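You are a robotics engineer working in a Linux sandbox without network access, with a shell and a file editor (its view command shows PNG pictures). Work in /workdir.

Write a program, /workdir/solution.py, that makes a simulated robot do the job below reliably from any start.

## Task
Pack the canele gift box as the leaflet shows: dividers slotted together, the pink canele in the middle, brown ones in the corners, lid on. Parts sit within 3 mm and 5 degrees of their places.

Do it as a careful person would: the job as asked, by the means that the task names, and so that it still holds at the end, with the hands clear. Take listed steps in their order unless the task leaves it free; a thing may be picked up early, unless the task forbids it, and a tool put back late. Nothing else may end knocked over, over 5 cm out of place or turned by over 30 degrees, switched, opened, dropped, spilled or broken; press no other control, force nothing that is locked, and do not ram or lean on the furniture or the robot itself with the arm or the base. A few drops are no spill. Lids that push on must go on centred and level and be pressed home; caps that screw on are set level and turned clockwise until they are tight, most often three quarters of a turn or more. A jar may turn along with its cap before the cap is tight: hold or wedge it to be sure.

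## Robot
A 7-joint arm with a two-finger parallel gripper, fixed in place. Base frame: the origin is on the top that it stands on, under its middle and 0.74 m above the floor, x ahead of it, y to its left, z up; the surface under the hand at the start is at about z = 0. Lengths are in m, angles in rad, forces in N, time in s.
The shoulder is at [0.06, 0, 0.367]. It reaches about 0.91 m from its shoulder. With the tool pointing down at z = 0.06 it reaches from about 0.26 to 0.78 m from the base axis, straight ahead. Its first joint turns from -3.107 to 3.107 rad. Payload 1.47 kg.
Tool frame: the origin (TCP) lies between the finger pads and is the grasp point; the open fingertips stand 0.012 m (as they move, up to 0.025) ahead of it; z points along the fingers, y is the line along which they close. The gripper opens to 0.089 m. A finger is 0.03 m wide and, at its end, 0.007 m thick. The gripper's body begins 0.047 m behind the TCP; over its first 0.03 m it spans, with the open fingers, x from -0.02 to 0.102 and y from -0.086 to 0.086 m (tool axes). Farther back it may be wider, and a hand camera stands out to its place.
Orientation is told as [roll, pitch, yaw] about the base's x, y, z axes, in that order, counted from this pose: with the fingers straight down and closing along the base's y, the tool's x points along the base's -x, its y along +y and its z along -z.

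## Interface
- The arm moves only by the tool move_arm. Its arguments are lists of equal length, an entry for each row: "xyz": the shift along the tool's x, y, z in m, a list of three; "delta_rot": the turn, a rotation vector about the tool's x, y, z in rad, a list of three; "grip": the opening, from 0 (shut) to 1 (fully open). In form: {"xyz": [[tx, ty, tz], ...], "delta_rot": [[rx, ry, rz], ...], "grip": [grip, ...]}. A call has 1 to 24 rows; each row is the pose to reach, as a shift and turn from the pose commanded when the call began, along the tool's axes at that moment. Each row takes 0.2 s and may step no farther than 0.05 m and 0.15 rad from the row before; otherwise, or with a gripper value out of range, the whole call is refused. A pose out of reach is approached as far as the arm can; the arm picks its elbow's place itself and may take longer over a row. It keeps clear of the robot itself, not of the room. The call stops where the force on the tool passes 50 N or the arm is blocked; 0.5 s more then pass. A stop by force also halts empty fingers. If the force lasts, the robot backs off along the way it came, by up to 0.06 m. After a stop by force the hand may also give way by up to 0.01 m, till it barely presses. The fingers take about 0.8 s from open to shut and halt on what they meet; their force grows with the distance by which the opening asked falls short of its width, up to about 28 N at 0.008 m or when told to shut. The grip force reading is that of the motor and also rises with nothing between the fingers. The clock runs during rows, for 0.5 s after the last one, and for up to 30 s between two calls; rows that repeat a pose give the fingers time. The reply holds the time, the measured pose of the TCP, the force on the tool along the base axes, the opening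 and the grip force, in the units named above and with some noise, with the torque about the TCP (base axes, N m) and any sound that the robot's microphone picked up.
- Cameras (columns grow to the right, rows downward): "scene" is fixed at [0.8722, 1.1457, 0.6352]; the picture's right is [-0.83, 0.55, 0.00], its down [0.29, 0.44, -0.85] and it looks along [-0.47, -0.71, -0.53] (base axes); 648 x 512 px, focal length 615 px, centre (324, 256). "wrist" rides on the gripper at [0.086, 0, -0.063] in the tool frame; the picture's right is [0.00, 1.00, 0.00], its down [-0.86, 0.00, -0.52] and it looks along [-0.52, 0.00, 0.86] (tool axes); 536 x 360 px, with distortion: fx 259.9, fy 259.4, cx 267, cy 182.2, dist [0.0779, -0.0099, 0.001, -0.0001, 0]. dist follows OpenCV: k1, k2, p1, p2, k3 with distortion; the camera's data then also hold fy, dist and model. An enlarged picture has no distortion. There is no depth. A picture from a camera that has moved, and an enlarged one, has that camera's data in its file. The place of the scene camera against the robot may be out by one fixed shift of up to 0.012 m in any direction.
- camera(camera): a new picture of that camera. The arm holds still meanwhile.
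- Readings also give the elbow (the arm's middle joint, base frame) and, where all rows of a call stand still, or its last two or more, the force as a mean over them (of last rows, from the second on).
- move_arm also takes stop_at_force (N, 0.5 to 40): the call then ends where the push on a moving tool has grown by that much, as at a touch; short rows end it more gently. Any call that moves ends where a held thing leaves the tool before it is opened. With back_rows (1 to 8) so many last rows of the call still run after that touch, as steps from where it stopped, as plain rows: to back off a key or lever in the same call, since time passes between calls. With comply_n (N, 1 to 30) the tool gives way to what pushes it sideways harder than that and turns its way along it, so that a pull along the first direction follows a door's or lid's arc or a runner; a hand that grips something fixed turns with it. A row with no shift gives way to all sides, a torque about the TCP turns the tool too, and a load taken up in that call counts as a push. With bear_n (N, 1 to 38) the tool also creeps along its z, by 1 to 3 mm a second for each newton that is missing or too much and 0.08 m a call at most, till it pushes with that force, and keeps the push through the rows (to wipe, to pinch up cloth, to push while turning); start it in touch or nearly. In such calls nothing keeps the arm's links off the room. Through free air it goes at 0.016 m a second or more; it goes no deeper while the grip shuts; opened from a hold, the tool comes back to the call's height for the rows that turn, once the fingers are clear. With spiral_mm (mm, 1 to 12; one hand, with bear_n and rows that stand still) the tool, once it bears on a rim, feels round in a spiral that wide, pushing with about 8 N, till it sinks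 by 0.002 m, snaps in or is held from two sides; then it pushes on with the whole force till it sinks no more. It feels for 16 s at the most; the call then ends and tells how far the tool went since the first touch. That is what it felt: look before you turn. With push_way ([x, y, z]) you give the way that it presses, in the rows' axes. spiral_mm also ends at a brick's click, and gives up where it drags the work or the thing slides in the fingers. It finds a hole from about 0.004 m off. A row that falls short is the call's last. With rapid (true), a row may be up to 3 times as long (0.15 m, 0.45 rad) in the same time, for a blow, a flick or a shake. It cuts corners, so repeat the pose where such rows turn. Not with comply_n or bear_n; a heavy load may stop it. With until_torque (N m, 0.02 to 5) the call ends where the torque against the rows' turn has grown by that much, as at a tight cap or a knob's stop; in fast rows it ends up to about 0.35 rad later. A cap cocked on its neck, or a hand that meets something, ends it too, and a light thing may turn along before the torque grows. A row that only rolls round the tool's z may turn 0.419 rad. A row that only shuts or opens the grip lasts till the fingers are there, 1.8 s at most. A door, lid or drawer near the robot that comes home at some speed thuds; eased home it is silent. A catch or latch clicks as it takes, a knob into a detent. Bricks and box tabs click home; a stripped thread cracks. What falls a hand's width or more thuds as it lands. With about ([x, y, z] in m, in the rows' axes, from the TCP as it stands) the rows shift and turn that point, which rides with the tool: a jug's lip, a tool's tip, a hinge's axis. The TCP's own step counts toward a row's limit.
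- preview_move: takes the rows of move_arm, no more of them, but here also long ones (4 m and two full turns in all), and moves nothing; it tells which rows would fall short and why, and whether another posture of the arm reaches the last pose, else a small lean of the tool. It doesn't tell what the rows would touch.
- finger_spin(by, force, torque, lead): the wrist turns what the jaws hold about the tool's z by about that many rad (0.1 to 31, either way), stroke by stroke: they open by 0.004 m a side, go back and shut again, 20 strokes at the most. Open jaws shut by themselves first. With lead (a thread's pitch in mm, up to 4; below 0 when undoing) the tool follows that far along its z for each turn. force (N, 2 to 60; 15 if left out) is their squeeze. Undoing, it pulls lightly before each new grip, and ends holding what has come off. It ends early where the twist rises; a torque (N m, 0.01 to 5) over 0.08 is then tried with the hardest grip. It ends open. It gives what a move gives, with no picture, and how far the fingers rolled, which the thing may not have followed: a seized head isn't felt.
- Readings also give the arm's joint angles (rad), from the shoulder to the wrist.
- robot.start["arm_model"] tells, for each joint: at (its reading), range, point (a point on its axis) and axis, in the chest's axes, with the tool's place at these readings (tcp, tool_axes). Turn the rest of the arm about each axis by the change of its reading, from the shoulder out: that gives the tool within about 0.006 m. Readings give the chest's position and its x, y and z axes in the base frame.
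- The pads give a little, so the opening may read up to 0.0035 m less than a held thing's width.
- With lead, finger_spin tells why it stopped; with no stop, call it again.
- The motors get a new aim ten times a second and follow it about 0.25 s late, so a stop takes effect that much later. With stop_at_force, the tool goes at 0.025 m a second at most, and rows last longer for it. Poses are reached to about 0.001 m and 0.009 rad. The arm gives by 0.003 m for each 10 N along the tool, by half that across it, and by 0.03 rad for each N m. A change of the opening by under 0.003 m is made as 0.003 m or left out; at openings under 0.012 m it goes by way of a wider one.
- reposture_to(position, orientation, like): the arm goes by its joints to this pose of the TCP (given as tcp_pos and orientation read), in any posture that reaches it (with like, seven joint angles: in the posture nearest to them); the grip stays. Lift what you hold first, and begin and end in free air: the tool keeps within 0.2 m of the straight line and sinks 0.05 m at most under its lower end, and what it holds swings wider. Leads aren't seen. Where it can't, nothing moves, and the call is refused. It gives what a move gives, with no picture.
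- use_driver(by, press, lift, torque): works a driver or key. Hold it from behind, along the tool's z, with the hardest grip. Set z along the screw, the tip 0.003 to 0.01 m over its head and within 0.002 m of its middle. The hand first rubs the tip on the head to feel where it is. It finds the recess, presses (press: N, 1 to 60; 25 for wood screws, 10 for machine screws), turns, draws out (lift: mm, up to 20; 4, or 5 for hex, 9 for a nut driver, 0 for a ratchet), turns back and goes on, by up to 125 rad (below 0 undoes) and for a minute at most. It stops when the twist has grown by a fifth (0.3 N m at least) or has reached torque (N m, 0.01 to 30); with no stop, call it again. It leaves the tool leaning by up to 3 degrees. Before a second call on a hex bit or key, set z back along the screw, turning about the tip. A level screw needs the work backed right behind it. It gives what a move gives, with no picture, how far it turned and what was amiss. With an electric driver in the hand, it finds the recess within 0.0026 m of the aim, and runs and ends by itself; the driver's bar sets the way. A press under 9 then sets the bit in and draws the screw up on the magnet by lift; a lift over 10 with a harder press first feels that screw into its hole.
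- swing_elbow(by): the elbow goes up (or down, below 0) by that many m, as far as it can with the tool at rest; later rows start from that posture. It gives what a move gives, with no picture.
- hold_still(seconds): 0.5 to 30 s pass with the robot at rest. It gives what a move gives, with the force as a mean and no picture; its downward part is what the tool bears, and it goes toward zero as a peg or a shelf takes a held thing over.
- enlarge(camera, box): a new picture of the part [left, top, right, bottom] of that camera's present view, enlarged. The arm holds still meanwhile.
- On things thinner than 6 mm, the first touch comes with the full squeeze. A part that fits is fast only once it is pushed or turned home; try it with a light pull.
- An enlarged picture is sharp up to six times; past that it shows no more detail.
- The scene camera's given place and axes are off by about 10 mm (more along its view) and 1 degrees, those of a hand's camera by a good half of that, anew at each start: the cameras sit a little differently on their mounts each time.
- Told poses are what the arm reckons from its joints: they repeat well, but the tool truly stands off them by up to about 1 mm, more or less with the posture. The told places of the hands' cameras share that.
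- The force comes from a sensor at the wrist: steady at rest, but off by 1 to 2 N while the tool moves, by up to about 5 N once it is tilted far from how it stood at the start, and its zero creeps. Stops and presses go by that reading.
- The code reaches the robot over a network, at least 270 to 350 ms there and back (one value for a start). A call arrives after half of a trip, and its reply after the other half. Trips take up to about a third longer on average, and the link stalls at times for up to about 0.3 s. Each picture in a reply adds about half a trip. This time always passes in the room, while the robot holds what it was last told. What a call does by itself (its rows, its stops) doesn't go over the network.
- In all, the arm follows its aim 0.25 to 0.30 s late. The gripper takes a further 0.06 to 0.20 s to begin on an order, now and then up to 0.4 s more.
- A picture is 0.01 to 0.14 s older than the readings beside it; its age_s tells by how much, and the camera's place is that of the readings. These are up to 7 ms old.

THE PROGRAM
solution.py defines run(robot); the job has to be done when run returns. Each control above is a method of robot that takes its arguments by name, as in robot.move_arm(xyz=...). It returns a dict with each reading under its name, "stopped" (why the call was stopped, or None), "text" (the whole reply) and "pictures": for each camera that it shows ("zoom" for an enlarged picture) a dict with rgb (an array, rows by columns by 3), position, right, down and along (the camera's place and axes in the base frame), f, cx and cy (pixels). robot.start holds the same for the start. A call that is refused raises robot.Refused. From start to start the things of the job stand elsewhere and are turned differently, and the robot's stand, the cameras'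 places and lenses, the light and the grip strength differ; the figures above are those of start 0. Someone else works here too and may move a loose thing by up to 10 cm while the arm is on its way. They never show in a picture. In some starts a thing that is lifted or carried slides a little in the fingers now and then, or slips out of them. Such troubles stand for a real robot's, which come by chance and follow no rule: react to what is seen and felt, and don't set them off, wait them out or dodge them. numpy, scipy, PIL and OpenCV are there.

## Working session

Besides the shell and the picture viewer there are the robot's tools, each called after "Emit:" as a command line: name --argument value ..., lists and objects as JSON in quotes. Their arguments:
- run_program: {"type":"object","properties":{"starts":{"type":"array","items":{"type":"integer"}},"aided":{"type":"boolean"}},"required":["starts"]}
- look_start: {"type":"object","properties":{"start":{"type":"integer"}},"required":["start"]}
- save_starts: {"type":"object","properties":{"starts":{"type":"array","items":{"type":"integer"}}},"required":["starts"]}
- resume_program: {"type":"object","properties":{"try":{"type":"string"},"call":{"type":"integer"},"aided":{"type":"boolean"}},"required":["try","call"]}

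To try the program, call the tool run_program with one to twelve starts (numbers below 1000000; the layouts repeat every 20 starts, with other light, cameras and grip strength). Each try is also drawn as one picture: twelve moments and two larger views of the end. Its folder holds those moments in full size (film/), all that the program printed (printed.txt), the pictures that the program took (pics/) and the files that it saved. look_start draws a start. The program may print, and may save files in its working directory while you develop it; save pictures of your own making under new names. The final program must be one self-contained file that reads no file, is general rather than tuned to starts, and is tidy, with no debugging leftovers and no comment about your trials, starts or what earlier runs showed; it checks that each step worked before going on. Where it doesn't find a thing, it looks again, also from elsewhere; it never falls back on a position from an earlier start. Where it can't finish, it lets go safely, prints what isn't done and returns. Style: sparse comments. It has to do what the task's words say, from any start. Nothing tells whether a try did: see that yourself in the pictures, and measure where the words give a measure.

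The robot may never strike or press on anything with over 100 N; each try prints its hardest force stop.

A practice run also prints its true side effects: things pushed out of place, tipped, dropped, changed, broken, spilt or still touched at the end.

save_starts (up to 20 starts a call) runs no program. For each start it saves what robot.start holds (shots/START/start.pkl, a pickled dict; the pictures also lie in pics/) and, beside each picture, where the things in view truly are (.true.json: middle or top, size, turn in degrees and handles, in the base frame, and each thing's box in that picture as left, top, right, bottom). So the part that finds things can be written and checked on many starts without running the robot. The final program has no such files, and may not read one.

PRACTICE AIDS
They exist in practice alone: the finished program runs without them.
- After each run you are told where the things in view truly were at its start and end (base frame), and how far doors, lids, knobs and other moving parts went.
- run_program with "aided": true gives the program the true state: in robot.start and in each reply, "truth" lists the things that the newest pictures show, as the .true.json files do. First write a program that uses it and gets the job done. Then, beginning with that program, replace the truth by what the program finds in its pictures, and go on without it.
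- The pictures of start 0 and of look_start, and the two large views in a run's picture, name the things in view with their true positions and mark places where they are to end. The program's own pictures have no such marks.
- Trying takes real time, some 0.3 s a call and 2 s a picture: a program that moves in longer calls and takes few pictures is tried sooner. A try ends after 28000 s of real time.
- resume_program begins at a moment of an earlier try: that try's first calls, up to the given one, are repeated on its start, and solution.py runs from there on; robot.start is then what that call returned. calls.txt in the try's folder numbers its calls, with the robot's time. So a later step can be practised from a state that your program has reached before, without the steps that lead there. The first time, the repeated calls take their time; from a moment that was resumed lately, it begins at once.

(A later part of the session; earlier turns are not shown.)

```bash
cd /workdir; cat src/a_vision.py
```

```text
"""Packs the canele gift box: dividers, caneles, lid.

Things are found in the wrist camera's pictures, first by a coarse search for their colours and
then by fitting their edges. Poses are 4x4 matrices with the origin under the thing's middle.
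"""
from collections import namedtuple
from contextlib import suppress
from copy import copy

import cv2
import numpy as np
from scipy.ndimage import gaussian_filter1d, map_coordinates
from scipy.spatial.transform import Rotation

MM = 0.001
QUARTER = np.pi / 2

BOX_BASE, BOX_OUTER, BOX_INNER = 0.093, 0.086, 0.081  # half widths
BOX_FLOOR, BOX_RIM = 0.006, 0.032
CELL, SLOT = 0.0544, 0.027
DIVIDER_HALF, DIVIDER_THICK, DIVIDER_HIGH = 0.0802, 0.003, 0.026
LEANING = 0.75  # a divider that is tilted further counts as lying
CANELE_HIGH = 0.037
CANELE_PROFILE = ((0.0187, 0.002), (0.01655, 0.032), (0.014, 0.036))  # radius, height
LID_HALF, LID_TOP, RIBBON_HALF = 0.092, 0.046, 0.0053
STAND_TOP = 0.010  # of the caneles' board and the dividers' rack
LEAFLET_HALF, LEAFLET_HIGH, LEAFLET_LEAN = 0.21, 0.265, np.radians(25)
MOUNT_PLAY = (0.004, 0.004, 0.008, 0.01, 0.01, 0.01)

# How far a guessed pose may be out, along and about its own axes
SLIDING = (0.005, 0.005, 0, 0, 0, 0)
STANDING = (0.005, 0.005, 0, 0, 0, 0.05)
TILTED = (0.005, 0.005, 0.01, 0.1, 0.1, 0.05)
ROUGH = (0.01, 0.01, 0.01, 0.01, 0.01, 0.05)


# ---------------------------------------------------------------- geometry

def frame(xyz=(0, 0, 0), turn=(0, 0, 0)):
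    pose = np.eye(4)
    pose[:3, :3] = cv2.Rodrigues(np.array(turn, float))[0]
    pose[:3, 3] = xyz
    return pose


def upright(x, y, z=0.0, yaw=0.0):
    return frame((x, y, z), (0, 0, yaw))


def apply(pose, points):
    return np.asarray(points) @ pose[:3, :3].T + pose[:3, 3]


def between(first, second):
    return np.linalg.inv(first) @ second


def turn_of(pose):
    return Rotation.from_matrix(pose[:3, :3]).as_rotvec()


def yaw_of(pose):
    return np.arctan2(pose[1, 0], pose[0, 0])


def tilt_of(pose):
    return np.arccos(np.clip(pose[2, 2], -1, 1))


def apart(first, second):
    return np.linalg.norm(first[:2, 3] - second[:2, 3])


def wrap(angle, period=2 * np.pi):
    return (angle + period / 2) % period - period / 2


def heading(angle):
    return np.array([np.cos(angle), np.sin(angle), 0.0])


def ramp(value, low, high):
    return np.clip((value - low) / (high - low), 0, 1)


def corners(xs, ys, zs):
    return np.array([(x, y, z) for x in xs for y in ys for z in zs], float)


def ring(radius, z, count):
    return np.array([radius * heading(a) + (0, 0, z) for a in np.arange(count) * 2 * np.pi / count])


def four_ways(points):
    return np.vstack([apply(upright(0, 0, 0, k * QUARTER), points) for k in range(4)])


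# ---------------------------------------------------------------- pictures

class Lens:
    """What is learnt about the wrist camera: its true mount and the colour of pale wood in it."""

    def __init__(self):
        self.mount = np.eye(4)
        self.tint = np.array([-0.18, -0.34])


class View:
    """An undistorted picture, as maps of how much each pixel looks like each material."""

    def __init__(self, picture, lens):
        self.lens = lens
        self.told = np.eye(4)
        axes = np.array([picture["right"], picture["down"], picture["along"]]).T
        self.told[:3, :3] = Rotation.from_matrix(axes).as_matrix()
        self.told[:3, 3] = picture["position"]
        self.focal = picture["f"]
        self.centre = np.array([picture["cx"], picture["cy"]])
        logs = np.log(cv2.GaussianBlur(picture["rgb"].astype(np.float32), (0, 0), 0.6) + 5)
        self.chroma = np.diff(logs, axis=2)
        self.light = logs[..., 1]
        self.hidden = np.zeros(self.light.shape, np.uint8)
        self.classify()

    def classify(self):
        a, b = np.moveaxis(self.chroma - self.lens.tint.astype(np.float32), 2, 0)
        wood = (abs(a + 0.07) < 0.15) & (abs(b - a) < 0.1)
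        light = self.light - np.median(self.light[wood] if wood.mean() > 0.02 else self.light)
        rosy = b - a
        red = ramp(-a, 0.45, 0.7) * ramp(rosy, 0.35, 0.6)
        self.maps = {
            "light": light / 0.3,
            "ridge": np.clip((light - cv2.GaussianBlur(light, (0, 0), self.focal / 60)) / 0.15, -1, 1),
            "wood": np.clip(a / 0.15, -1.6, 0.6),
            "pale": ramp(a, -0.12, -0.03) * ramp(-abs(rosy), -0.25, -0.12) * ramp(-b, -0.2, -0.1),
            "white": ramp(b + 0.25 * light, 0.06, 0.3) * ramp(-abs(rosy - 0.1), -0.35, -0.2),
            "red": ramp(-a, 0.25, 0.7) * ramp(rosy, 0.25, 0.65) * ramp(-light, 0.1, 0.4),
            "ruddy": ramp(-a, 0.1, 0.4) * ramp(rosy, 0.1, 0.35),
            "green": ramp(-rosy, 0.08, 0.5),
            "pink": ramp(rosy, 0.1, 0.5) * ramp(light, -0.75, -0.4) * (1 - red),
            "rosy": ramp(rosy, -0.05, 0.4),
            "dark": np.clip(-light, -0.5, 1.1) + np.clip(rosy, -0.2, 0.25) - 2 * red,
            "brown": ramp(rosy, 0.03, 0.22) * ramp(-light, 0.15, 0.6) * ramp(-a, -0.06, 0.02) * (1 - red),
            "shaded brown": ramp(rosy, 0.12, 0.3) * ramp(-light, -0.25, 0.05) * (1 - red),
        }

    @property
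    def camera(self):
        return self.told @ self.lens.mount

    def project(self, points, pose=np.eye(4)):
        local = apply(between(self.camera, pose), points)
        depth = np.maximum(local[..., 2], 0.01)
        return self.centre + self.focal * local[..., :2] / depth[..., None], depth

    def without(self, points, pose):
        """The same view with all that lies behind the hull of these points hidden."""
        view = copy(self)
        outline = cv2.convexHull(self.project(points, pose)[0].round().astype(np.int32))
        view.hidden = cv2.fillConvexPoly(self.hidden.copy(), outline, 1)
        return view

    def sample(self, image, pixels):
        """Values at these pixels, NaN where they are hidden or out of the picture."""
        where = np.moveaxis(pixels[..., ::-1], -1, 0)
        values = map_coordinates(image, where, order=1, cval=np.nan)
        values[map_coordinates(self.hidden, where, order=0) > 0] = np.nan
        return values

    def share(self, colour, points, pose):
        values = self.sample(self.maps[colour], self.project(points, pose)[0])
        return np.nan if np.isnan(values).all() else np.nanmean(values)


# ---------------------------------------------------------------- models
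# An edge is (start, end, a point on its brighter side, map). A probe is (map, points, weight).

Model = namedtuple("Model", "edges probes piece yaws grid least")


def silhouette(points, eye, colour):
    rays = points - eye
    middle = points.mean(0)
    axes = np.linalg.svd([middle - eye])[2]
    flat = rays @ axes[1:].T / (rays @ axes[0])[:, None]
    hull = points[cv2.convexHull(flat.astype(np.float32), returnPoints=False).ravel()]
    return [(start, end, middle, colour) for start, end in zip(hull, np.roll(hull, -1, 0))]


def box_edges(eye):
    edges = []
    for k in range(4):
        side = upright(0, 0, 0, k * QUARTER)
        out = eye @ side[:3, 0]

        def slope(corner):
            return (corner[0] - out) / (eye[2] - corner[1])

        def line(corner, half, inside, colour):
            x, z = corner
            edges.append((*apply(side, [(x, -half, z), (x, half, z), (x + inside, 0, z)]), colour))

        outer = [(BOX_OUTER - MM, BOX_RIM), (BOX_OUTER, BOX_RIM - MM),
                 (BOX_BASE, BOX_FLOOR - MM / 2), (BOX_BASE, MM / 2)]
        line(max(outer, key=slope), 0.078, -0.01, "wood")
        if out > BOX_INNER:
            inner = [(BOX_INNER + MM, BOX_RIM), (BOX_INNER, BOX_RIM - MM)]
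            line(min(inner, key=slope), 0.066, 0.01, "light")
    return edges


def box_model():
    def square(half, z):
        return four_ways(corners([half], np.linspace(-0.07, 0.07, 6), [z]))

    rim = square(0.0835, BOX_RIM)
    probes = [("pale", rim, 0.4), ("pale", square(0.104, 0.016), -0.4),
              ("ridge", rim, 0.5), ("ridge", square(0.076, BOX_RIM), -0.3)]
    return Model(box_edges, probes, 0.012, np.radians(np.arange(0, 90, 3)), 2 * MM, 0.35)


def divider_model(colour, outline):
    points = np.vstack([corners((-x, x), (-y, y), (z, DIVIDER_HIGH - z)) for x, y, z in (
        (DIVIDER_HALF, 0.001, 0.0015), (DIVIDER_HALF - 0.0015, 0.001, 0), (DIVIDER_HALF - 0.001, 0.0015, 0.001))])
    along = np.linspace(-0.07, 0.07, 12)
    top = [DIVIDER_HIGH - MM]
    probes = [(colour, corners(along, [0], top), 0.5),
              (colour, corners(along[::2], [0], [0.012]), 0.2),
              (colour, corners((-0.078, -0.075, 0.075, 0.078), [0], top), 0.3),
              (colour, corners(along[1::2], (-0.006, 0.006), top), -0.6),
              (colour, corners((-0.088, -0.084, 0.084, 0.088), [0], top), -0.4)]
    return Model(lambda eye: silhouette(points, eye, outline), probes, 0.008,
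                 np.radians(np.arange(0, 180, 1.5)), 1.5 * MM, 0.58)


def lying_model(standing):
    """For the search only: a divider on its face."""
    colour, along, z = standing.probes[0][0], np.linspace(-0.075, 0.075, 8), [DIVIDER_HIGH / 2]
    probes = [(colour, corners(along, (-0.009, 0, 0.009), z), 1.0), (colour, corners(along, (-0.018, 0.018), z), -0.6),
              (colour, corners((-0.087, 0.087), (-0.006, 0.006), z), -0.4)]
    return standing._replace(probes=probes, yaws=standing.yaws[::2], grid=2 * MM)


def canele_model(colour, outline, points):
    probes = [(colour, ring(0.012, z, 8), 0.33) for z in (0.008, 0.018, 0.030)]
    probes.append((colour, ring(0.034, 0.018, 12), -0.7))
    return Model(lambda eye: silhouette(points, eye, outline), probes, 0.005, [0.0], 2 * MM, 0.6)


def lid_edges(eye):
    edges = silhouette(corners((-LID_HALF, LID_HALF), (-LID_HALF, LID_HALF), (0, LID_TOP - MM / 2)), eye, "wood")
    w, z = RIBBON_HALF, LID_TOP
    for k in range(4):
        a, b, c, d, inside = apply(upright(0, 0, 0, k * QUARTER), [
            (0.03, -w, z), (LID_HALF, -w, z), (LID_HALF, w, z), (0.03, w, z), (0.06, 0, z)])
        edges += [(a, b, inside, "red"), (b, c, inside, "red"), (c, d, inside, "red")]
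    return edges


def lid_model():
    along = (0.03, 0.05, 0.07, 0.085)
    probes = [("red", four_ways(corners(along, [0], [LID_TOP])), 0.7),
              ("pale", four_ways(corners(along[::2], (-0.015, 0.015), [LID_TOP])), 0.3),
              ("red", four_ways(corners(along[::2], (-0.012, 0.012), [LID_TOP])), -0.7)]
    return Model(lid_edges, probes, 0.012, np.radians(np.arange(0, 90, 3)), 3 * MM, 0.45)


BOX, LID = box_model(), lid_model()
DIVIDERS = {"white": divider_model("white", "white"), "red": divider_model("ruddy", "red")}
LYING_DIVIDERS = {colour: lying_model(model) for colour, model in DIVIDERS.items()}
CANELE_POINTS = np.vstack([ring(radius, z, 24) for radius, z in CANELE_PROFILE])
CANELES = {colour: canele_model(colour, outline, CANELE_POINTS)
           for colour, outline in (("pink", "pink"), ("green", "green"), ("brown", "dark"))}
# In the box's shade a brown canele shows only by its hue, which ends short of its pale rim.
CANELES_IN_SHADE = dict(CANELES, brown=canele_model("shaded brown", "rosy", CANELE_POINTS * 0.94 + (0, 0, MM)))
BROWN_FOOT = canele_model("shaded brown", "rosy", np.vstack([ring(0.018, z, 24) for z in (MM, 5 * MM)]))


# ---------------------------------------------------------------- search and fit

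def scan(view, model, centre, span, z=0.0, most=6):
    """Upright poses within span of centre whose colours match the model, the best first."""
    pad = int(max(np.hypot(*points[:, :2].T).max() for _, points, _ in model.probes) / model.grid) + 2
    half = int(span / model.grid)
    size = 2 * half + 1
    steps = np.arange(-half - pad, half + pad + 1) * model.grid
    x, y = np.meshgrid(centre[0] + steps, centre[1] + steps, indexing="ij")
    layers = []
    for colour, points, weight in model.probes:
        pixels = view.project(np.dstack([x, y, np.full(x.shape, z + points[0, 2])]))[0]
        layer = view.sample(view.maps[colour], pixels)
        layers.append(np.nan_to_num(layer) * np.float32(weight / len(points)))
    best, best_yaw = np.full((size, size), -9.0), np.zeros((size, size))
    for yaw in model.yaws:
        score = np.zeros((size, size), np.float32)
        for layer, (_, points, _) in zip(layers, model.probes):
            for i, j, _ in pad + np.rint(apply(upright(0, 0, 0, yaw), points) / model.grid).astype(int):
                score += layer[i:i + size, j:j + size]
        best_yaw[score > best] = yaw
        best = np.maximum(best, score)
    x, y = x[pad:-pad, pad:-pad], y[pad:-pad, pad:-pad]
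    found = []
    while len(found) < most and best.max() > model.least:
        at = np.unravel_index(best.argmax(), best.shape)
        found.append(upright(x[at], y[at], z, best_yaw[at]))
        best[np.hypot(x - x[at], y - y[at]) < 0.028] = -9
    return found


def trace(view, model, pose, reach):
    """For the visible pieces of the model's edges: the point, and the pixel and normal of the edge near it."""
    pieces, colours = [], []
    for start, end, inside, colour in model.edges(between(pose, view.camera)[:3, 3]):
        count = max(1, round(np.linalg.norm(end - start) / model.piece))
        step = (end - start) / count
        pieces += [(start + (i + 0.15) * step, start + (i + 0.85) * step, inside) for i in range(count)]
        colours += [colour] * count
    pieces, colours = np.array(pieces), np.array(colours)
    pixels, depth = view.project(pieces, pose)
    middle, along = pixels[:, :2].mean(1), pixels[:, 1] - pixels[:, 0]
    length = np.linalg.norm(along, axis=1) + 1e-9
    normal = along[:, ::-1] * (1, -1) / length[:, None]
    normal *= np.sign(((middle - pixels[:, 2]) * normal).sum(1))[:, None]
    scale = view.focal / depth[:, :2].mean(1)
    blur = max(reach / 8, 0.8 / np.median(scale))
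    offsets = np.linspace(-1, 1, 61) * (reach + blur)
    grid = (middle[:, None, None] + along[:, None, None] * np.linspace(-0.5, 0.5, 7)[:, None]
            + (normal * scale[:, None])[:, None, None] * offsets[:, None, None])
    profile = np.zeros(grid.shape[:2])
    for colour in set(colours):
        profile[colours == colour] = view.sample(view.maps[colour], grid[colours == colour]).mean(2)
    visible = ~np.isnan(profile[:, 22:39]).any(1) & (length > 0.4 * MM * scale)
    width = blur / (offsets[1] - offsets[0])
    drop = np.nan_to_num(-2.5 * width * gaussian_filter1d(profile, width, axis=1, order=1, mode="nearest", truncate=2.5))
    peaks = (drop[:, 1:-1] > drop[:, :-2]) & (drop[:, 1:-1] >= drop[:, 2:]) & (drop[:, 1:-1] > 0.12)
    at = 1 + (peaks * drop[:, 1:-1] / (1 + (offsets[1:-1] / reach) ** 2)).argmax(1)
    left, top, right = (drop[np.arange(len(at)), at + k] for k in (-1, 0, 1))
    shift = offsets[at] + (offsets[1] - offsets[0]) * (right - left) / np.maximum(2 * (2 * top - left - right), 1e-9)
    keep = visible & peaks.any(1)
    edge = middle + normal * (shift * scale)[:, None]
    return pieces[keep, :2].mean(1), edge[keep], (normal / scale[:, None])[keep], visible.sum()


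Fit = namedtuple("Fit", "pose match count doubt")


def fit(views, model, guess, freedom, reaches=(6 * MM, 3 * MM, 1.5 * MM), tolerance=0.6 * MM, with_mount=False):
    """Fits the model's edges. freedom: how far the guess may be out along and about its own axes."""
    lens = views[0].lens
    mount = lens.mount
    spread = np.r_[freedom, MOUNT_PLAY if with_mount else [0] * 6]
    free = np.flatnonzero(spread)

    def settle(x):
        full = np.zeros(12)
        full[free] = x * spread[free]
        lens.mount = mount @ frame(full[6:9], full[9:]) if with_mount else mount
        return guess @ frame(full[:3], full[3:6])

    def errors(x):
        pose = settle(x)
        return np.concatenate([((view.project(points, pose)[0] - edge) * normal).sum(1)
                               for view, (points, edge, normal, _) in zip(views, traces)])

    x = np.zeros(len(free))
    for reach in reaches:
        traces = [trace(view, model, settle(x), reach) for view in views]
        for noise in np.linspace(reach / 2, max(reach / 5, tolerance / 2), 5):
            error = errors(x)
            slopes = np.array([errors(x + step) - error for step in np.eye(len(x)) * 1e-3]) / 1e-3
            weighted = slopes / (noise ** 2 + error ** 2 * (1 + (error / (3 * noise)) ** 2))
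            certainty = weighted @ slopes.T + np.eye(len(x))
            x = x - np.linalg.solve(certainty, weighted @ error + x)
    good = int((abs(errors(x)) < tolerance).sum())
    doubt = np.zeros(12)
    doubt[free] = np.sqrt(np.diag(np.linalg.inv(certainty))) * spread[free]
    return Fit(settle(x), good / max(1, sum(t[3] for t in traces)), good, doubt[:6])


def recognise(view, model, centre, span, freedom, levels=(0.0,), tolerance=MM, most=3):
    """Fits of all that looks like the model near centre, the best first."""
    fits = [fit([view], model, guess, freedom, tolerance=tolerance)
            for z in levels for guess in scan(view, model, centre, span, z, most)]
    return sorted(fits, key=lambda found: -found.count * found.match)


def fit_lid(view, guess):
    """Flat on the table, unless the picture says otherwise."""
    flat = fit([view], LID, upright(*guess[:2, 3], 0, yaw_of(guess)), STANDING, tolerance=0.9 * MM)
    tilted = fit([view], LID, guess, TILTED, (0.01, 0.006, 0.003, 0.0015), 0.9 * MM)
    return flat if flat.match > 0.85 * tilted.match else tilted


def fit_divider(views, colour, guess):
    """Fits a divider that may stand, lean or lie; its notches tell which edge is its top."""
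    model, middle = DIVIDERS[colour], frame((0, 0, DIVIDER_HIGH / 2))
    guesses = [upright(*guess[:2, 3], z, yaw_of(guess)) @ frame((0, y, 0), (roll, 0, 0)) @ np.linalg.inv(middle)
               for z in (0.004, 0.014, 0.024, 0.034, 0.044) for y in (-0.005, 0.005) for roll in (0, -1, 1, QUARTER)]
    best = max((fit(views, model, pose, (0.01, 0.01, 0.01, 0.3, 0.2, 0.2), (0.008, 0.005, 0.003, 0.0015), MM)
                for pose in guesses), key=lambda found: found.match)
    low, high = (np.nansum([view.share(colour, corners((-SLOT, SLOT), [0], (z - 0.002, z, z + 0.002)), best.pose)
                            for view in views]) for z in (0.006, 0.02))
    if tilt_of(best.pose) > LEANING and (high < low) != (colour == "white"):
        return best._replace(pose=best.pose @ middle @ frame(turn=(np.pi, 0, 0)) @ np.linalg.inv(middle))
    return best


def end_on(view, colour, pose):
    """The divider's pose, slid along it to where the picture shows its end, or None."""
    beyond = between(pose, view.camera)[0, 3] > DIVIDER_HALF
    shifts = np.arange(-0.02, 0.02, 0.2 * MM)
    lines = corners(DIVIDER_HALF + shifts, (-0.0045, 0, 0.0045), [0.0015 if beyond else DIVIDER_HIGH - 0.0015])
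    profile = view.sample(view.maps[colour], view.project(lines, pose)[0]).reshape(-1, 3) @ (-0.5, 1, -0.5)
    drop = np.nan_to_num(-gaussian_filter1d(profile, 3, order=1, mode="nearest", truncate=2.5)) * 7.5
    if drop.max() < 0.25:
        return None
    # The end face is darker than the top, so the outermost edge counts and not the strongest.
    last = shifts[drop > 0.2 * drop.max()][-1]
    return pose @ frame((shifts[(drop * (shifts > last - 1.7 * MM)).argmax()], 0, 0))


def calibrate(views, poses):
    """Finds the camera's mount from views of the box and the box's pose as each of them gave it."""
    lens = views[0].lens
    rows = np.vstack([np.c_[np.eye(3)[:, :2], -view.camera[:3, :3]] for view in views])
    x, y, *shift = np.linalg.lstsq(rows, np.concatenate([pose[:3, 3] for pose in poses]), rcond=None)[0]
    lens.mount = lens.mount @ frame(shift)
    box = fit(views, BOX, upright(x, y, 0, yaw_of(poses[-1])), STANDING, (0.006, 0.004, 0.002, 0.0015), with_mount=True).pose
    return box, min(fit([view], BOX, box, (1e-5,) * 6, (0.0015,)).match for view in views)


def find_leaflet(view, box):
    """Pose of the leaflet's front foot with x pointing away from it, or None."""
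    steps = np.arange(-0.4, 0.4, 0.004)
    x, y = np.meshgrid(box[0, 3] + steps, box[1, 3] + steps, indexing="ij")
    white = view.sample(view.maps["white"], view.project(np.dstack([x, y, 0 * x]))[0]) > 0.4
    paper = cv2.morphologyEx(cv2.medianBlur(white.astype(np.uint8), 5), cv2.MORPH_OPEN, np.ones((5, 5)))
    count, labels, stats, _ = cv2.connectedComponentsWithStats(paper)
    if count < 2:
        return None
    sheet = labels == 1 + stats[1:, cv2.CC_STAT_AREA].argmax()
    outline = cv2.approxPolyDP(cv2.convexHull(np.c_[x[sheet], y[sheet]].astype(np.float32)), 0.01, True)[:, 0]
    ends = np.stack([outline, np.roll(outline, -1, 0)], 1)
    first, second = ends[np.linalg.norm(ends.mean(1) - box[:2, 3], axis=1).argmin()].astype(float)
    if np.linalg.norm(second - first) < LEAFLET_HALF:
        return None
    foot = upright(*(first + second) / 2, 0, np.arctan2(*(second - first)[::-1]) + QUARTER)
    return foot if between(foot, box)[0, 3] > 0 else foot @ upright(0, 0, 0, np.pi)
```

```bash
cd /workdir; cat src/b_arm.py; cat dev/r.py; cat dev/h9.py; cat c.sh; cat build.sh
```

```text
# ---------------------------------------------------------------- arm

SHOULDER = np.array([0.06, 0.0, 0.367])
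FULL_OPENING = 0.0888
FINGERS_DOWN = np.diag([1.0, -1.0, -1.0, 1.0])
TOLD_ZERO = np.diag([-1.0, 1.0, -1.0])  # the tool's axes at an orientation reading of zero
CAMERA_AT = np.array([0.086, 0.0, -0.063])
NECK = 0.247  # from the TCP back to the wrist


class Trouble(Exception):
    """A step did not work; it may be tried again."""


class OutOfReach(Trouble):
    pass


class Blocked(Trouble):
    pass


def hand_at(point, facing, tilt=0.0):
    """Fingers down, the camera on the side `facing`; with tilt they point that way too."""
    return upright(*point, facing) @ FINGERS_DOWN @ frame(turn=(0, tilt, 0))


def vantage(spot, distance, facing, tilt):
    """A hand pose that has the spot in the part of the picture that the fingers leave free."""
    sight = np.array([-np.sin(0.35), 0, np.cos(0.35)])
    return hand_at(spot, facing, tilt) @ frame(-CAMERA_AT - distance * sight)


def raised(pose, height):
    return frame((0, 0, height)) @ pose


def bearing(point):
    return np.arctan2(point[1] - SHOULDER[1], point[0] - SHOULDER[0])


def radius_of(point):
    return np.hypot(point[0] - SHOULDER[0], point[1] - SHOULDER[1])


def polar(radius, angle, z=0.0):
    return SHOULDER * (1, 1, 0) + radius * heading(angle) + (0, 0, z)


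def wrist_turn(hand):
    return wrap(yaw_of(hand) - bearing(hand[:3, 3]))


def fingertip(opening):
    return np.interp(opening, (0.018, 0.036, 0.053, 0.071, 0.089), (0.024, 0.023, 0.021, 0.017, 0.011))


def finger_points(opening, side):
    tip, inner = fingertip(opening), opening / 2 - MM
    return np.vstack([corners((-0.017, 0.017), (side * inner, side * (inner + 0.013)), [tip + 2 * MM]),
                      corners((-0.02, 0.02), (side * inner, side * (inner + 0.022)), [tip - 0.04]),
                      corners((-0.02, 0.02), (side * inner, side * (inner + 0.045)), [-0.04])])


def arm_points(hand, opening):
    """Points on the fingers, the hand and the forearm, and how thick the arm is around each."""
    y = opening / 2 + np.array([0.0, 0.004, 0.009])
    thin = np.vstack([corners(np.linspace(-0.015, 0.015, 5), np.r_[y, -y], fingertip(opening) - np.array([0, 0.02])),
                      corners(np.linspace(-0.02, 0.11, 8), np.linspace(-0.086, 0.086, 9), [-0.047]),
                      corners([-0.07], (-0.03, 0, 0.03), (-0.09, -0.13))])
    neck = apply(hand, corners([0], [0], (-0.14, -0.19, -NECK)))
    back = -heading(bearing(neck[-1]))
    back -= hand[:3, 2] * (back @ hand[:3, 2])
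    wrist = neck[-1] + 0.076 * back / np.linalg.norm(back)
    sag = np.sqrt(max(0.325 ** 2 - np.sum((wrist - SHOULDER) ** 2) / 4, 0))
    elbow = (wrist + SHOULDER) / 2 + (0, 0, 0.8 * sag)
    thick = np.vstack([neck, np.linspace(wrist, elbow, 7)])
    return np.vstack([apply(hand, thin), thick]), np.r_[np.zeros(len(thin)), np.full(len(thick), 0.052)]


class Chain:
    """The arm's joints, for postures with the elbow straight up."""

    def __init__(self, start):
        model = start["arm_model"]
        self.zero, self.axes = np.array(model["at"]), np.array(model["axis"])
        self.points = np.add(model["point"], start["chest position"])
        self.tool = frame(np.add(model["tcp"], start["chest position"]))
        self.tool[:3, :3] = Rotation.from_matrix(np.transpose(model["tool_axes"])).as_matrix()

    def solve(self, hand):
        joints = np.array([bearing(hand[:3, 3]), 0.0, 0.0, 2.0, 0.0, 1.1, -wrist_turn(hand)])
        for _ in range(25):
            link, axes, points = np.eye(4), [], []
            for point, axis, angle in zip(self.points, self.axes, joints - self.zero):
                axes.append(link[:3, :3] @ axis)
                points.append(apply(link, point))
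                link = link @ frame(point, axis * angle) @ frame(-point)
            tool = link @ self.tool
            error = np.r_[hand[:3, 3] - tool[:3, 3], turn_of(hand @ np.linalg.inv(tool))]
            if np.linalg.norm(error) < MM / 2:
                return joints
            slopes = np.c_[np.cross(axes, tool[:3, 3] - points), axes].T * (1, 1, 0, 1, 1, 1, 1)
            step = np.linalg.pinv(slopes, 1e-3) @ error
            joints += step / max(1, 2 * abs(step).max())
        return None

    def strain(self, hand):
        """0 for a pose that the arm takes with ease, over 1 for one that it should not try."""
        joints = self.solve(hand)
        if joints is None:
            return 2.0
        elbow, forearm, wrist, roll = joints[3], abs(joints[4]), joints[5], abs(joints[6])
        return max(0, (elbow - 3.02) / 0.12, (0.85 - elbow) / 0.3, (forearm - 0.8) / 0.9,
                   (-1.3 - wrist) / 0.3, (roll - 2.0) / 0.9)


class Arm:
    def __init__(self, robot):
        self.robot = robot
        self.chain = Chain(robot.start)
        self.read(robot.start)
        self.aim = self.pose.copy()
        self.opening = min(self.width, FULL_OPENING)

    def read(self, reply):
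        self.pose = frame(reply["tcp_pos"])
        self.pose[:3, :3] = Rotation.from_euler("xyz", reply["orientation"]).as_matrix() @ TOLD_ZERO
        self.width, self.squeeze = reply["grip_width"], reply["grip_force"]
        self.joints = reply["joint angles"]
        return reply

    @property
    def height(self):
        return self.pose[2, 3]

    def astray(self):
        error = between(self.aim, self.pose)
        return np.linalg.norm(error[:3, 3]) > 0.004 or np.linalg.norm(turn_of(error)) > 0.03

    def rows(self, poses):
        steps = [between(self.aim, pose) for pose in poses]
        return dict(xyz=[step[:3, 3].tolist() for step in steps], delta_rot=[turn_of(step).tolist() for step in steps],
                    grip=[self.opening / FULL_OPENING] * len(steps))

    @staticmethod
    def path(start, goal, step, eased=False):
        """Poses on an arc round the base, turning the way that the last joint allows."""
        first, last = start[:3, 3], goal[:3, 3]
        swing = wrap(bearing(last) - bearing(first))
        spin = wrist_turn(goal) - wrist_turn(start) + swing
        rest = turn_of(between(upright(0, 0, 0, spin) @ start, goal))
        near, far = radius_of(first), radius_of(last)
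        length = np.linalg.norm([swing * max(near, far), far - near, last[2] - first[2]])
        count = max(length / step, (abs(spin) + np.linalg.norm(rest)) / 0.14, 0.5)
        count = int(np.ceil(count * (QUARTER if eased else 1)))
        poses = []
        for t in np.arange(1, count + 1) / count:
            t = (1 - np.cos(np.pi * t)) / 2 if eased else t
            pose = upright(0, 0, 0, t * spin) @ start @ frame(turn=t * rest)
            pose[:3, 3] = polar(near + t * (far - near), bearing(first) + t * swing, first[2] + t * (last[2] - first[2]))
            poses.append(pose)
        return poses

    def move(self, goal, step=0.045, opening=None, touch=None, eased=False):
        """Goes to the pose. With touch (N) it tells whether it met something; any other stop is trouble."""
        if opening is not None:
            self.opening = opening
        poses = self.path(self.aim, goal, step, eased)
        for first in range(0, len(poses), 20):
            part = poses[first:first + 20]
            options = {"stop_at_force": touch} if touch else {}
            stopped = self.read(self.robot.move_arm(**self.rows(part), **options))["stopped"]
            if stopped:
                passed = [self.aim] + part
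                self.aim = min(passed, key=lambda pose: np.linalg.norm(between(pose, self.pose)[:3] - np.eye(4)[:3]))
                self.aim[2, 3] = self.height
            else:
                self.aim = part[-1]
                if self.astray():
                    self.read(self.robot.hold_still(seconds=1))
            # The arm stops up to half a millimetre beside its aim, so readings only trim the reckoning.
            error = between(self.aim, self.pose)
            gain = 1.0 if self.astray() else 0.25
            self.aim = self.aim @ frame(gain * error[:3, 3], gain * turn_of(error))
            if stopped and touch and "left the tool" not in stopped:
                return True
            if stopped:
                raise Trouble(f"the move was stopped: {stopped}")
        if np.linalg.norm(self.pose[:3, 3] - goal[:3, 3]) > 0.01:
            raise OutOfReach("the hand fell short of its goal")
        return False

    def travel(self, goal, opening=None):
        """Goes to a pose in free air and, where it can, sets the elbow upright there."""
        with suppress(OutOfReach):
            self.move(goal, 0.03 if self.holding else 0.045, opening, eased=self.holding)
        joints = self.chain.solve(goal)
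        if apart(self.pose, goal) > 0.005:
            self.take_posture(goal)
        elif joints is not None and abs(joints - self.joints).max() > 0.3:
            with suppress(self.robot.Refused):
                self.take_posture(goal)

    def rise(self, height, step=0.03):
        if self.aim[2, 3] < height - MM:
            self.move(raised(self.aim, height - self.aim[2, 3]), step)

    def sweep(self, hand, way, press=-MM):
        """Lowers the shut fingers to the pose or till they touch, presses that much further and moves them along."""
        self.travel(raised(hand, 0.04), 0)
        self.move(hand, 0.003, touch=4)
        self.move(raised(self.aim, -press))
        self.move(frame(way * (1, 1, 0)) @ self.aim, 0.005)
        self.rise(0.13)

    def grip(self, opening):
        self.opening = opening
        self.read(self.robot.move_arm(**self.rows([self.aim])))

    @property
    def holding(self):
        return self.squeeze > 1.5 and self.width > MM

    def take_posture(self, goal):
        joints = self.chain.solve(goal)
        if joints is None:
            raise OutOfReach("the arm does not get there")
        angles = Rotation.from_matrix(goal[:3, :3] @ TOLD_ZERO).as_euler("xyz")
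        self.read(self.robot.reposture_to(position=goal[:3, 3].tolist(), orientation=angles.tolist(), like=joints.tolist()))
        self.aim = self.pose.copy()
import sys; sys.path.insert(0,'/workdir/dev'); sys.path.insert(0,'/workdir')
from off import *
from core import *
import core
class Run:
    def __init__(s,name):
        s.dir=glob.glob('/workdir/runs/'+name)[0]; s.log=pickle.load(open(s.dir+'/log.pkl','rb'))
        s.lens=Lens()
        if s.log['lens']: s.lens.mount,s.lens.tint=s.log['lens']
        fs=sorted(glob.glob(s.dir+'/pics/*zoom.png'),key=lambda f:int(os.path.basename(f).split('_')[0]))
        sc=json.load(open(s.dir+'/pics/000_scene.json'))['position'] if os.path.exists(s.dir+'/pics/000_scene.json') else [9,9,9]
        fs=[f for f in fs if np.linalg.norm(np.array(json.load(open(f[:-4]+'.json'))['position'])-sc)>0.01]
        fs=fs[len(fs)-len(s.log['pics']):]
        s.pics={p['n']:dict(p,file=f) for p,f in zip(s.log['pics'],fs)}
    def view(s,n):
        p=s.pics[n]; d=load(p['file']); w=View(d,s.lens); w.rgb=d['rgb']; w.truth=p['truth']; w.hand=p['hand']; w.box=p['box']; w.n=n; w.width=p['width']
        for k in (-1,1): w=w.without(finger_points(p['width'],k),p['hand'])
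        return w
    def fits(s,who=None,model=None):
        return [f for f in s.log['fits'] if (who is None or f['who']==who) and (model is None or f['model'].startswith(model))]
def draw(w,model=None,pose=None,reach=0.0015,img=None):
    im=(np.ascontiguousarray(w.rgb[:,:,::-1]) if img is None else img).copy()
    cs,_=cv2.findContours(w.hidden,cv2.RETR_LIST,cv2.CHAIN_APPROX_SIMPLE); cv2.drawContours(im,cs,-1,(255,255,0),1)
    if model is not None:
        for a,b,_,c in model.edges(between(pose,w.camera)[:3,3]):
            p=w.project(np.array([a,b]),pose)[0]; cv2.line(im,tuple((p[0]*16).astype(int)),tuple((p[1]*16).astype(int)),(255,0,0),1,cv2.LINE_AA,4)
        P,e,n,_=trace(w,model,pose,reach)
        for q in e: cv2.circle(im,tuple((q*16).astype(int)),16,(0,255,0),-1,cv2.LINE_AA,4)
    return im
def gray(m,lo=0,hi=1): return cv2.cvtColor((np.clip((m-lo)/(hi-lo),0,1)*255).astype(np.uint8),cv2.COLOR_GRAY2BGR)
def crop(w,im,pose,half=0.04,size=260,z=0.018):
    c,d=w.project(np.array([[0,0,z]]),pose); r=half*w.focal/d[0]; k=size/(2*r)
    return cv2.warpAffine(im,np.array([[k,0,size/2-k*c[0,0]],[0,k,size/2-k*c[0,1]]]),(size,size),flags=cv2.INTER_CUBIC)
def grid(ims,cols,out,scale=1):
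    ims=list(ims)
    while len(ims)%cols: ims.append(np.zeros_like(ims[0]))
    m=np.vstack([np.hstack(ims[i:i+cols]) for i in range(0,len(ims),cols)])
    cv2.imwrite(out,cv2.resize(m,None,fx=scale,fy=scale,interpolation=cv2.INTER_AREA))
def show(T): return np.r_[T[:3,3]*1000,np.degrees(yaw_of(T)),np.degrees(tilt_of(T))].round(1)
def tru(w,name): return [t for t in w.truth if t['name']==name]
TN={"pink":"berry canele","green":"matcha canele","brown":"plain canele"}
from r import *
R=Run('039_start139'); ims=[]
ns=[n for n,p in R.pics.items() if 'locate_canele' in p['who'] and 344<n<=431]
print(ns)
for n in ns[:3]+ns[-3:]:
    w=R.view(n); t=min(tru(w,'plain canele'),key=lambda t:np.linalg.norm(w.project(np.array([t['centre']]))[0]-[268,180])); print(n,t['centre'],t['tilt'],t['yaw'],apply(np.linalg.inv(w.box),t['centre']).round(3))
    P=upright(*t['centre'][:2],t['centre'][2]-0.0185)
    ims+=[crop(w,draw(w),P,size=200),crop(w,gray(w.maps['rosy']),P,size=200),crop(w,gray(w.maps['dark']),P,size=200)]
grid(ims,6,'/workdir/m1.png')
#!/bin/sh
awk -v a=$2 -v b=$3 '/^   [0-9]+ /{n=$1} n>=a&&n<=b' /workdir/runs/$1/out.txt | sed 's/("stopped in row \([0-9]*\): the force on the tool changed.*/TOUCH\1/; s/ doubt[0-9.]*//; s/ q3=[-0-9.]*//' | cut -c1-${4:-150}
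#!/bin/sh
cd /workdir
cat src/a_vision.py src/b_arm.py src/c_task.py > core.py
if [ "$1" = final ]; then cp core.py solution.py; else cat core.py src/z_hooks.py > solution.py; fi
python -c "import ast;ast.parse(open('solution.py').read())" && python -m pyflakes core.py 2>/dev/null; wc -l solution.py
```

```bash
cd /workdir; ./c.sh 039_start139 335 375 190; python dev/h9.py
```

```text
   335 move t624 [259.1  98.7 111.9] F[-0.9, 0.3, -0.8] w43.5/43.0 g0.1 q=-0.2,-0.3,3.0,-1.0,0.5,2.4 e0.66  
   337 move t628 [284.9  52.7 102.6] F[-1.0, 0.8, -1.0] w43.5/43.0 g0.0 q=-0.2,-1.2,2.9,-0.4,0.5,0.3 e0.66  
   338 repo t630 [285.1  52.6 101.8] F[-0.5, 0.5, -0.7] w43.5/-1.0 g0.0 q=-0.1,-0.0,2.9,0.0,0.5,0.0 e0.66  
     fit#339 locate_canele can-brown [299.5 54.5 9.8 y-0.0 t1.4] d[-0.2 -0.4  0. ] m0.64 n47 err [-0.3 -0.1 -0.7] tyaw 141.0 ttilt 0
     fit#339 locate_canele can-brown [299.8 55.0 10.0 y0.0 t0.0] d[0.1 0.  0. ] m0.69 n43 err [-0.2 -0.  -0.5] tyaw 141.0 ttilt 0
   LOCATED [299.8 55.0 10.0 y0.0 t0.0] m0.69 ('err', array([-0.2, -0. , -0.5]), 'true', [0.3, 0.055, 0.029], 'tilt', 0)
   340 move t632 [300.2  54.7  76.8] F[-0.4, 0.7, -0.1] w43.2/43.0 g0.2 q=0.0,-0.0,3.0,-0.0,0.1,0.1 e0.66  
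   341 move t635 [299.5  55.   60.2] F[-0.5, 0.4, -0.5] w43.2/43.0 g0.0 q=0.1,-0.0,3.0,0.0,0.0,0.0 e0.65 touch3 
   342 move t636 [299.3  54.9  60.2] F[-0.4, 0.5, -0.2] w31.6/29.7 g6.7 q=0.1,-0.0,3.0,0.0,0.0,0.0 e0.65  
   343 move t638 [298.6  54.5 109.6] F[-0.5, 0.3, -0.8] w31.6/29.7 g6.9 q=-0.2,-0.0,3.0,-0.0,0.3,0.1 e0.67  
   344 move t642 [390.7 293.4 111.6] F[-0.1, 0.3, -0.7] w28.9/29.7 g0.1 q=0.3,0.1,2.3,-0.1,0.5,0.6 e0.63  ('stopped in row 15: the held thing left the tool; the commanded pose is now the mea
TROUBLE pack_canele the move was stopped: stopped in row 15: the held thing left the tool; the commanded pose is now the measured one call 344
   345 move t643 [390.6 293.5 111.5] F[-0.3, 0.3, -0.6] w40.8/40.9 g0.1 q=0.3,0.1,2.3,-0.1,0.5,0.6 e0.63  
   346 move t644 [390.3 293.  119.6] F[-0.2, 0.5, -0.5] w40.8/40.9 g0.0 q=0.3,0.2,2.3,-0.1,0.5,0.6 e0.63  
STEP pack_canele
   347 move t646 [343.7 296.4 106.9] F[-0.5, 0.9, -0.5] w44.0/43.0 g0.1 q=0.3,-0.5,2.7,-0.8,-0.2,0.9 e0.63  
   348 repo t649 [344.2 296.8 107.8] F[0.0, 0.5, -0.8] w44.0/-1.0 g0.1 q=0.3,-0.3,2.7,-0.2,-0.2,0.3 e0.64  
   350 move t652 [268.3 369.3 191.1] F[-0.2, 0.5, -0.8] w88.8/88.8 g0.1 q=0.3,-1.6,2.6,0.0,0.4,1.0 e0.65  
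   351 repo t654 [268.7 369.2 191.7] F[-0.2, 0.3, -0.8] w88.8/-1.0 g0.0 q=-0.0,-0.2,2.5,-0.6,0.5,1.5 e0.66  
     fit#352 track_box box [326.9 378.7 0.0 y9.6 t0.0] d[ 0.  -0.2  0. ] m0.98 n51 err [-0.1  0.7  0. ] tyaw 100.0 ttilt 0
   353 move t656 [267.9 368.5 191.4] F[-0.3, 0.4, -0.6] w88.8/88.8 g0.0 q=-0.0,-0.2,2.5,-0.6,0.5,1.5 e0.66  
     fit#354 track_box box [327.1 378.7 0.0 y9.6 t0.0] d[ 0.1 -0.   0. ] m1.00 n52 err [0.1 0.7 0. ] tyaw 100.0 ttilt 0
   355 move t659 [336.3 129.8 258.6] F[-0.6, 0.6, -0.6] w88.8/88.8 g0.0 q=-0.7,-0.6,2.8,-0.5,0.9,0.7 e0.62  
   356 repo t661 [335.9 129.7 258.4] F[-0.2, 0.6, -0.5] w88.8/-1.0 g0.0 q=-0.6,0.0,2.8,-0.0,0.8,0.3 e0.64  
   358 move t664 [338.9 237.7 112.1] F[-0.6, 0.7, -0.6] w43.2/43.0 g0.0 q=0.2,-0.7,2.8,-0.6,-0.3,0.5 e0.65  
   359 repo t666 [338.1 237.9 111.5] F[-0.5, 0.5, -0.8] w43.2/-1.0 g0.1 q=0.1,-0.1,2.9,-0.0,-0.2,0.1 e0.65  
   361 move t669 [368.6 267.7 101.8] F[-0.2, 0.7, -0.7] w43.2/43.0 g0.0 q=0.4,-0.4,2.3,0.4,0.7,0.2 e0.62  
   362 repo t671 [368.7 267.9 101.9] F[-0.4, 0.3, -0.8] w43.2/-1.0 g0.0 q=0.3,-0.0,2.3,0.2,0.7,0.4 e0.62  
     fit#363 locate_canele can-brown [381.9 272.0 36.9 y0.1 t6.0] d[ 1.  -1.2  0.8] m0.48 n32 err [-3.2 -2.4 36.3] tyaw -173.0 ttilt 87
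     fit#363 locate_canele can-brown [379.3 273.5 10.0 y0.0 t0.0] d[-1.7  0.3  0. ] m0.34 n21 err [-4.7 -2.5  9.5] tyaw -173.0 ttilt 87
   364 move t674 [379.8 274.6 144.8] F[-0.4, 0.5, -0.9] w43.2/43.0 g0.0 q=0.2,-0.1,2.4,0.4,0.6,1.2 e0.65  
   LOCATE failed, best 0.36936936936936937
TROUBLE pack_canele the brown canele is not clearly seen call 365
   366 move t677 [379.8 274.5 144.7] F[-0.4, 0.4, -1.0] w55.1/55.2 g0.0 q=0.2,-0.1,2.4,0.4,0.6,1.2 e0.65  
STEP pack_canele
   367 move t681 [344.2 295.9 107.8] F[-0.2, 0.5, -0.8] w43.2/43.0 g0.0 q=0.3,-0.5,2.7,-0.8,-0.2,0.8 e0.64  
   368 repo t683 [344.2 295.8 107.4] F[-0.3, 0.5, -0.9] w43.2/-1.0 g0.1 q=0.3,-0.3,2.7,-0.2,-0.2,0.3 e0.64  
   370 move t686 [268.4 369.2 191.3] F[-0.6, 0.3, -1.0] w88.3/88.8 g0.0 q=0.3,-1.6,2.6,-0.1,0.4,1.1 e0.65  
   371 repo t688 [268.7 368.6 191.4] F[-0.2, 0.3, -1.0] w88.3/-1.0 g0.0 q=-0.0,-0.2,2.5,-0.6,0.5,1.5 e0.66  
     fit#372 track_box box [327.1 378.7 0.0 y9.5 t0.0] d[0.1 0.1 0. ] m1.00 n52 err [0.1 0.7 0. ] tyaw 100.0 ttilt 0
   373 move t690 [268.4 369.  191.3] F[-0.3, 0.3, -0.8] w88.3/88.8 g0.1 q=0.0,-0.2,2.5,-0.7,0.5,1.5 e0.66  
     fit#374 track_box box [326.8 378.6 0.0 y9.6 t0.0] d[-0.4 -0.1  0. ] m1.00 n52 err [-0.2  0.6  0. ] tyaw 100.0 ttilt 0
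   375 move t693 [335.9 130.1 258.5] F[-0.4, 0.5, -0.7] w88.3/88.8 g0.1 q=-0.7,-0.6,2.8,-0.5,0.9,0.7 e0.62  
[360, 363, 365, 380, 383, 399, 402, 426, 429, 431]
360 [0.384, 0.276, 0.019] 87 -173.0 [ 0.039 -0.111  0.019]
363 [0.384, 0.276, 0.019] 87 -173.0 [ 0.039 -0.111  0.019]
365 [0.384, 0.276, 0.019] 87 -173.0 [ 0.039 -0.111  0.019]
426 [0.384, 0.276, 0.019] 87 -173.0 [ 0.039 -0.111  0.019]
429 [0.384, 0.276, 0.019] 87 -173.0 [ 0.039 -0.111  0.019]
431 [0.384, 0.276, 0.019] 87 -173.0 [ 0.039 -0.111  0.019]
```

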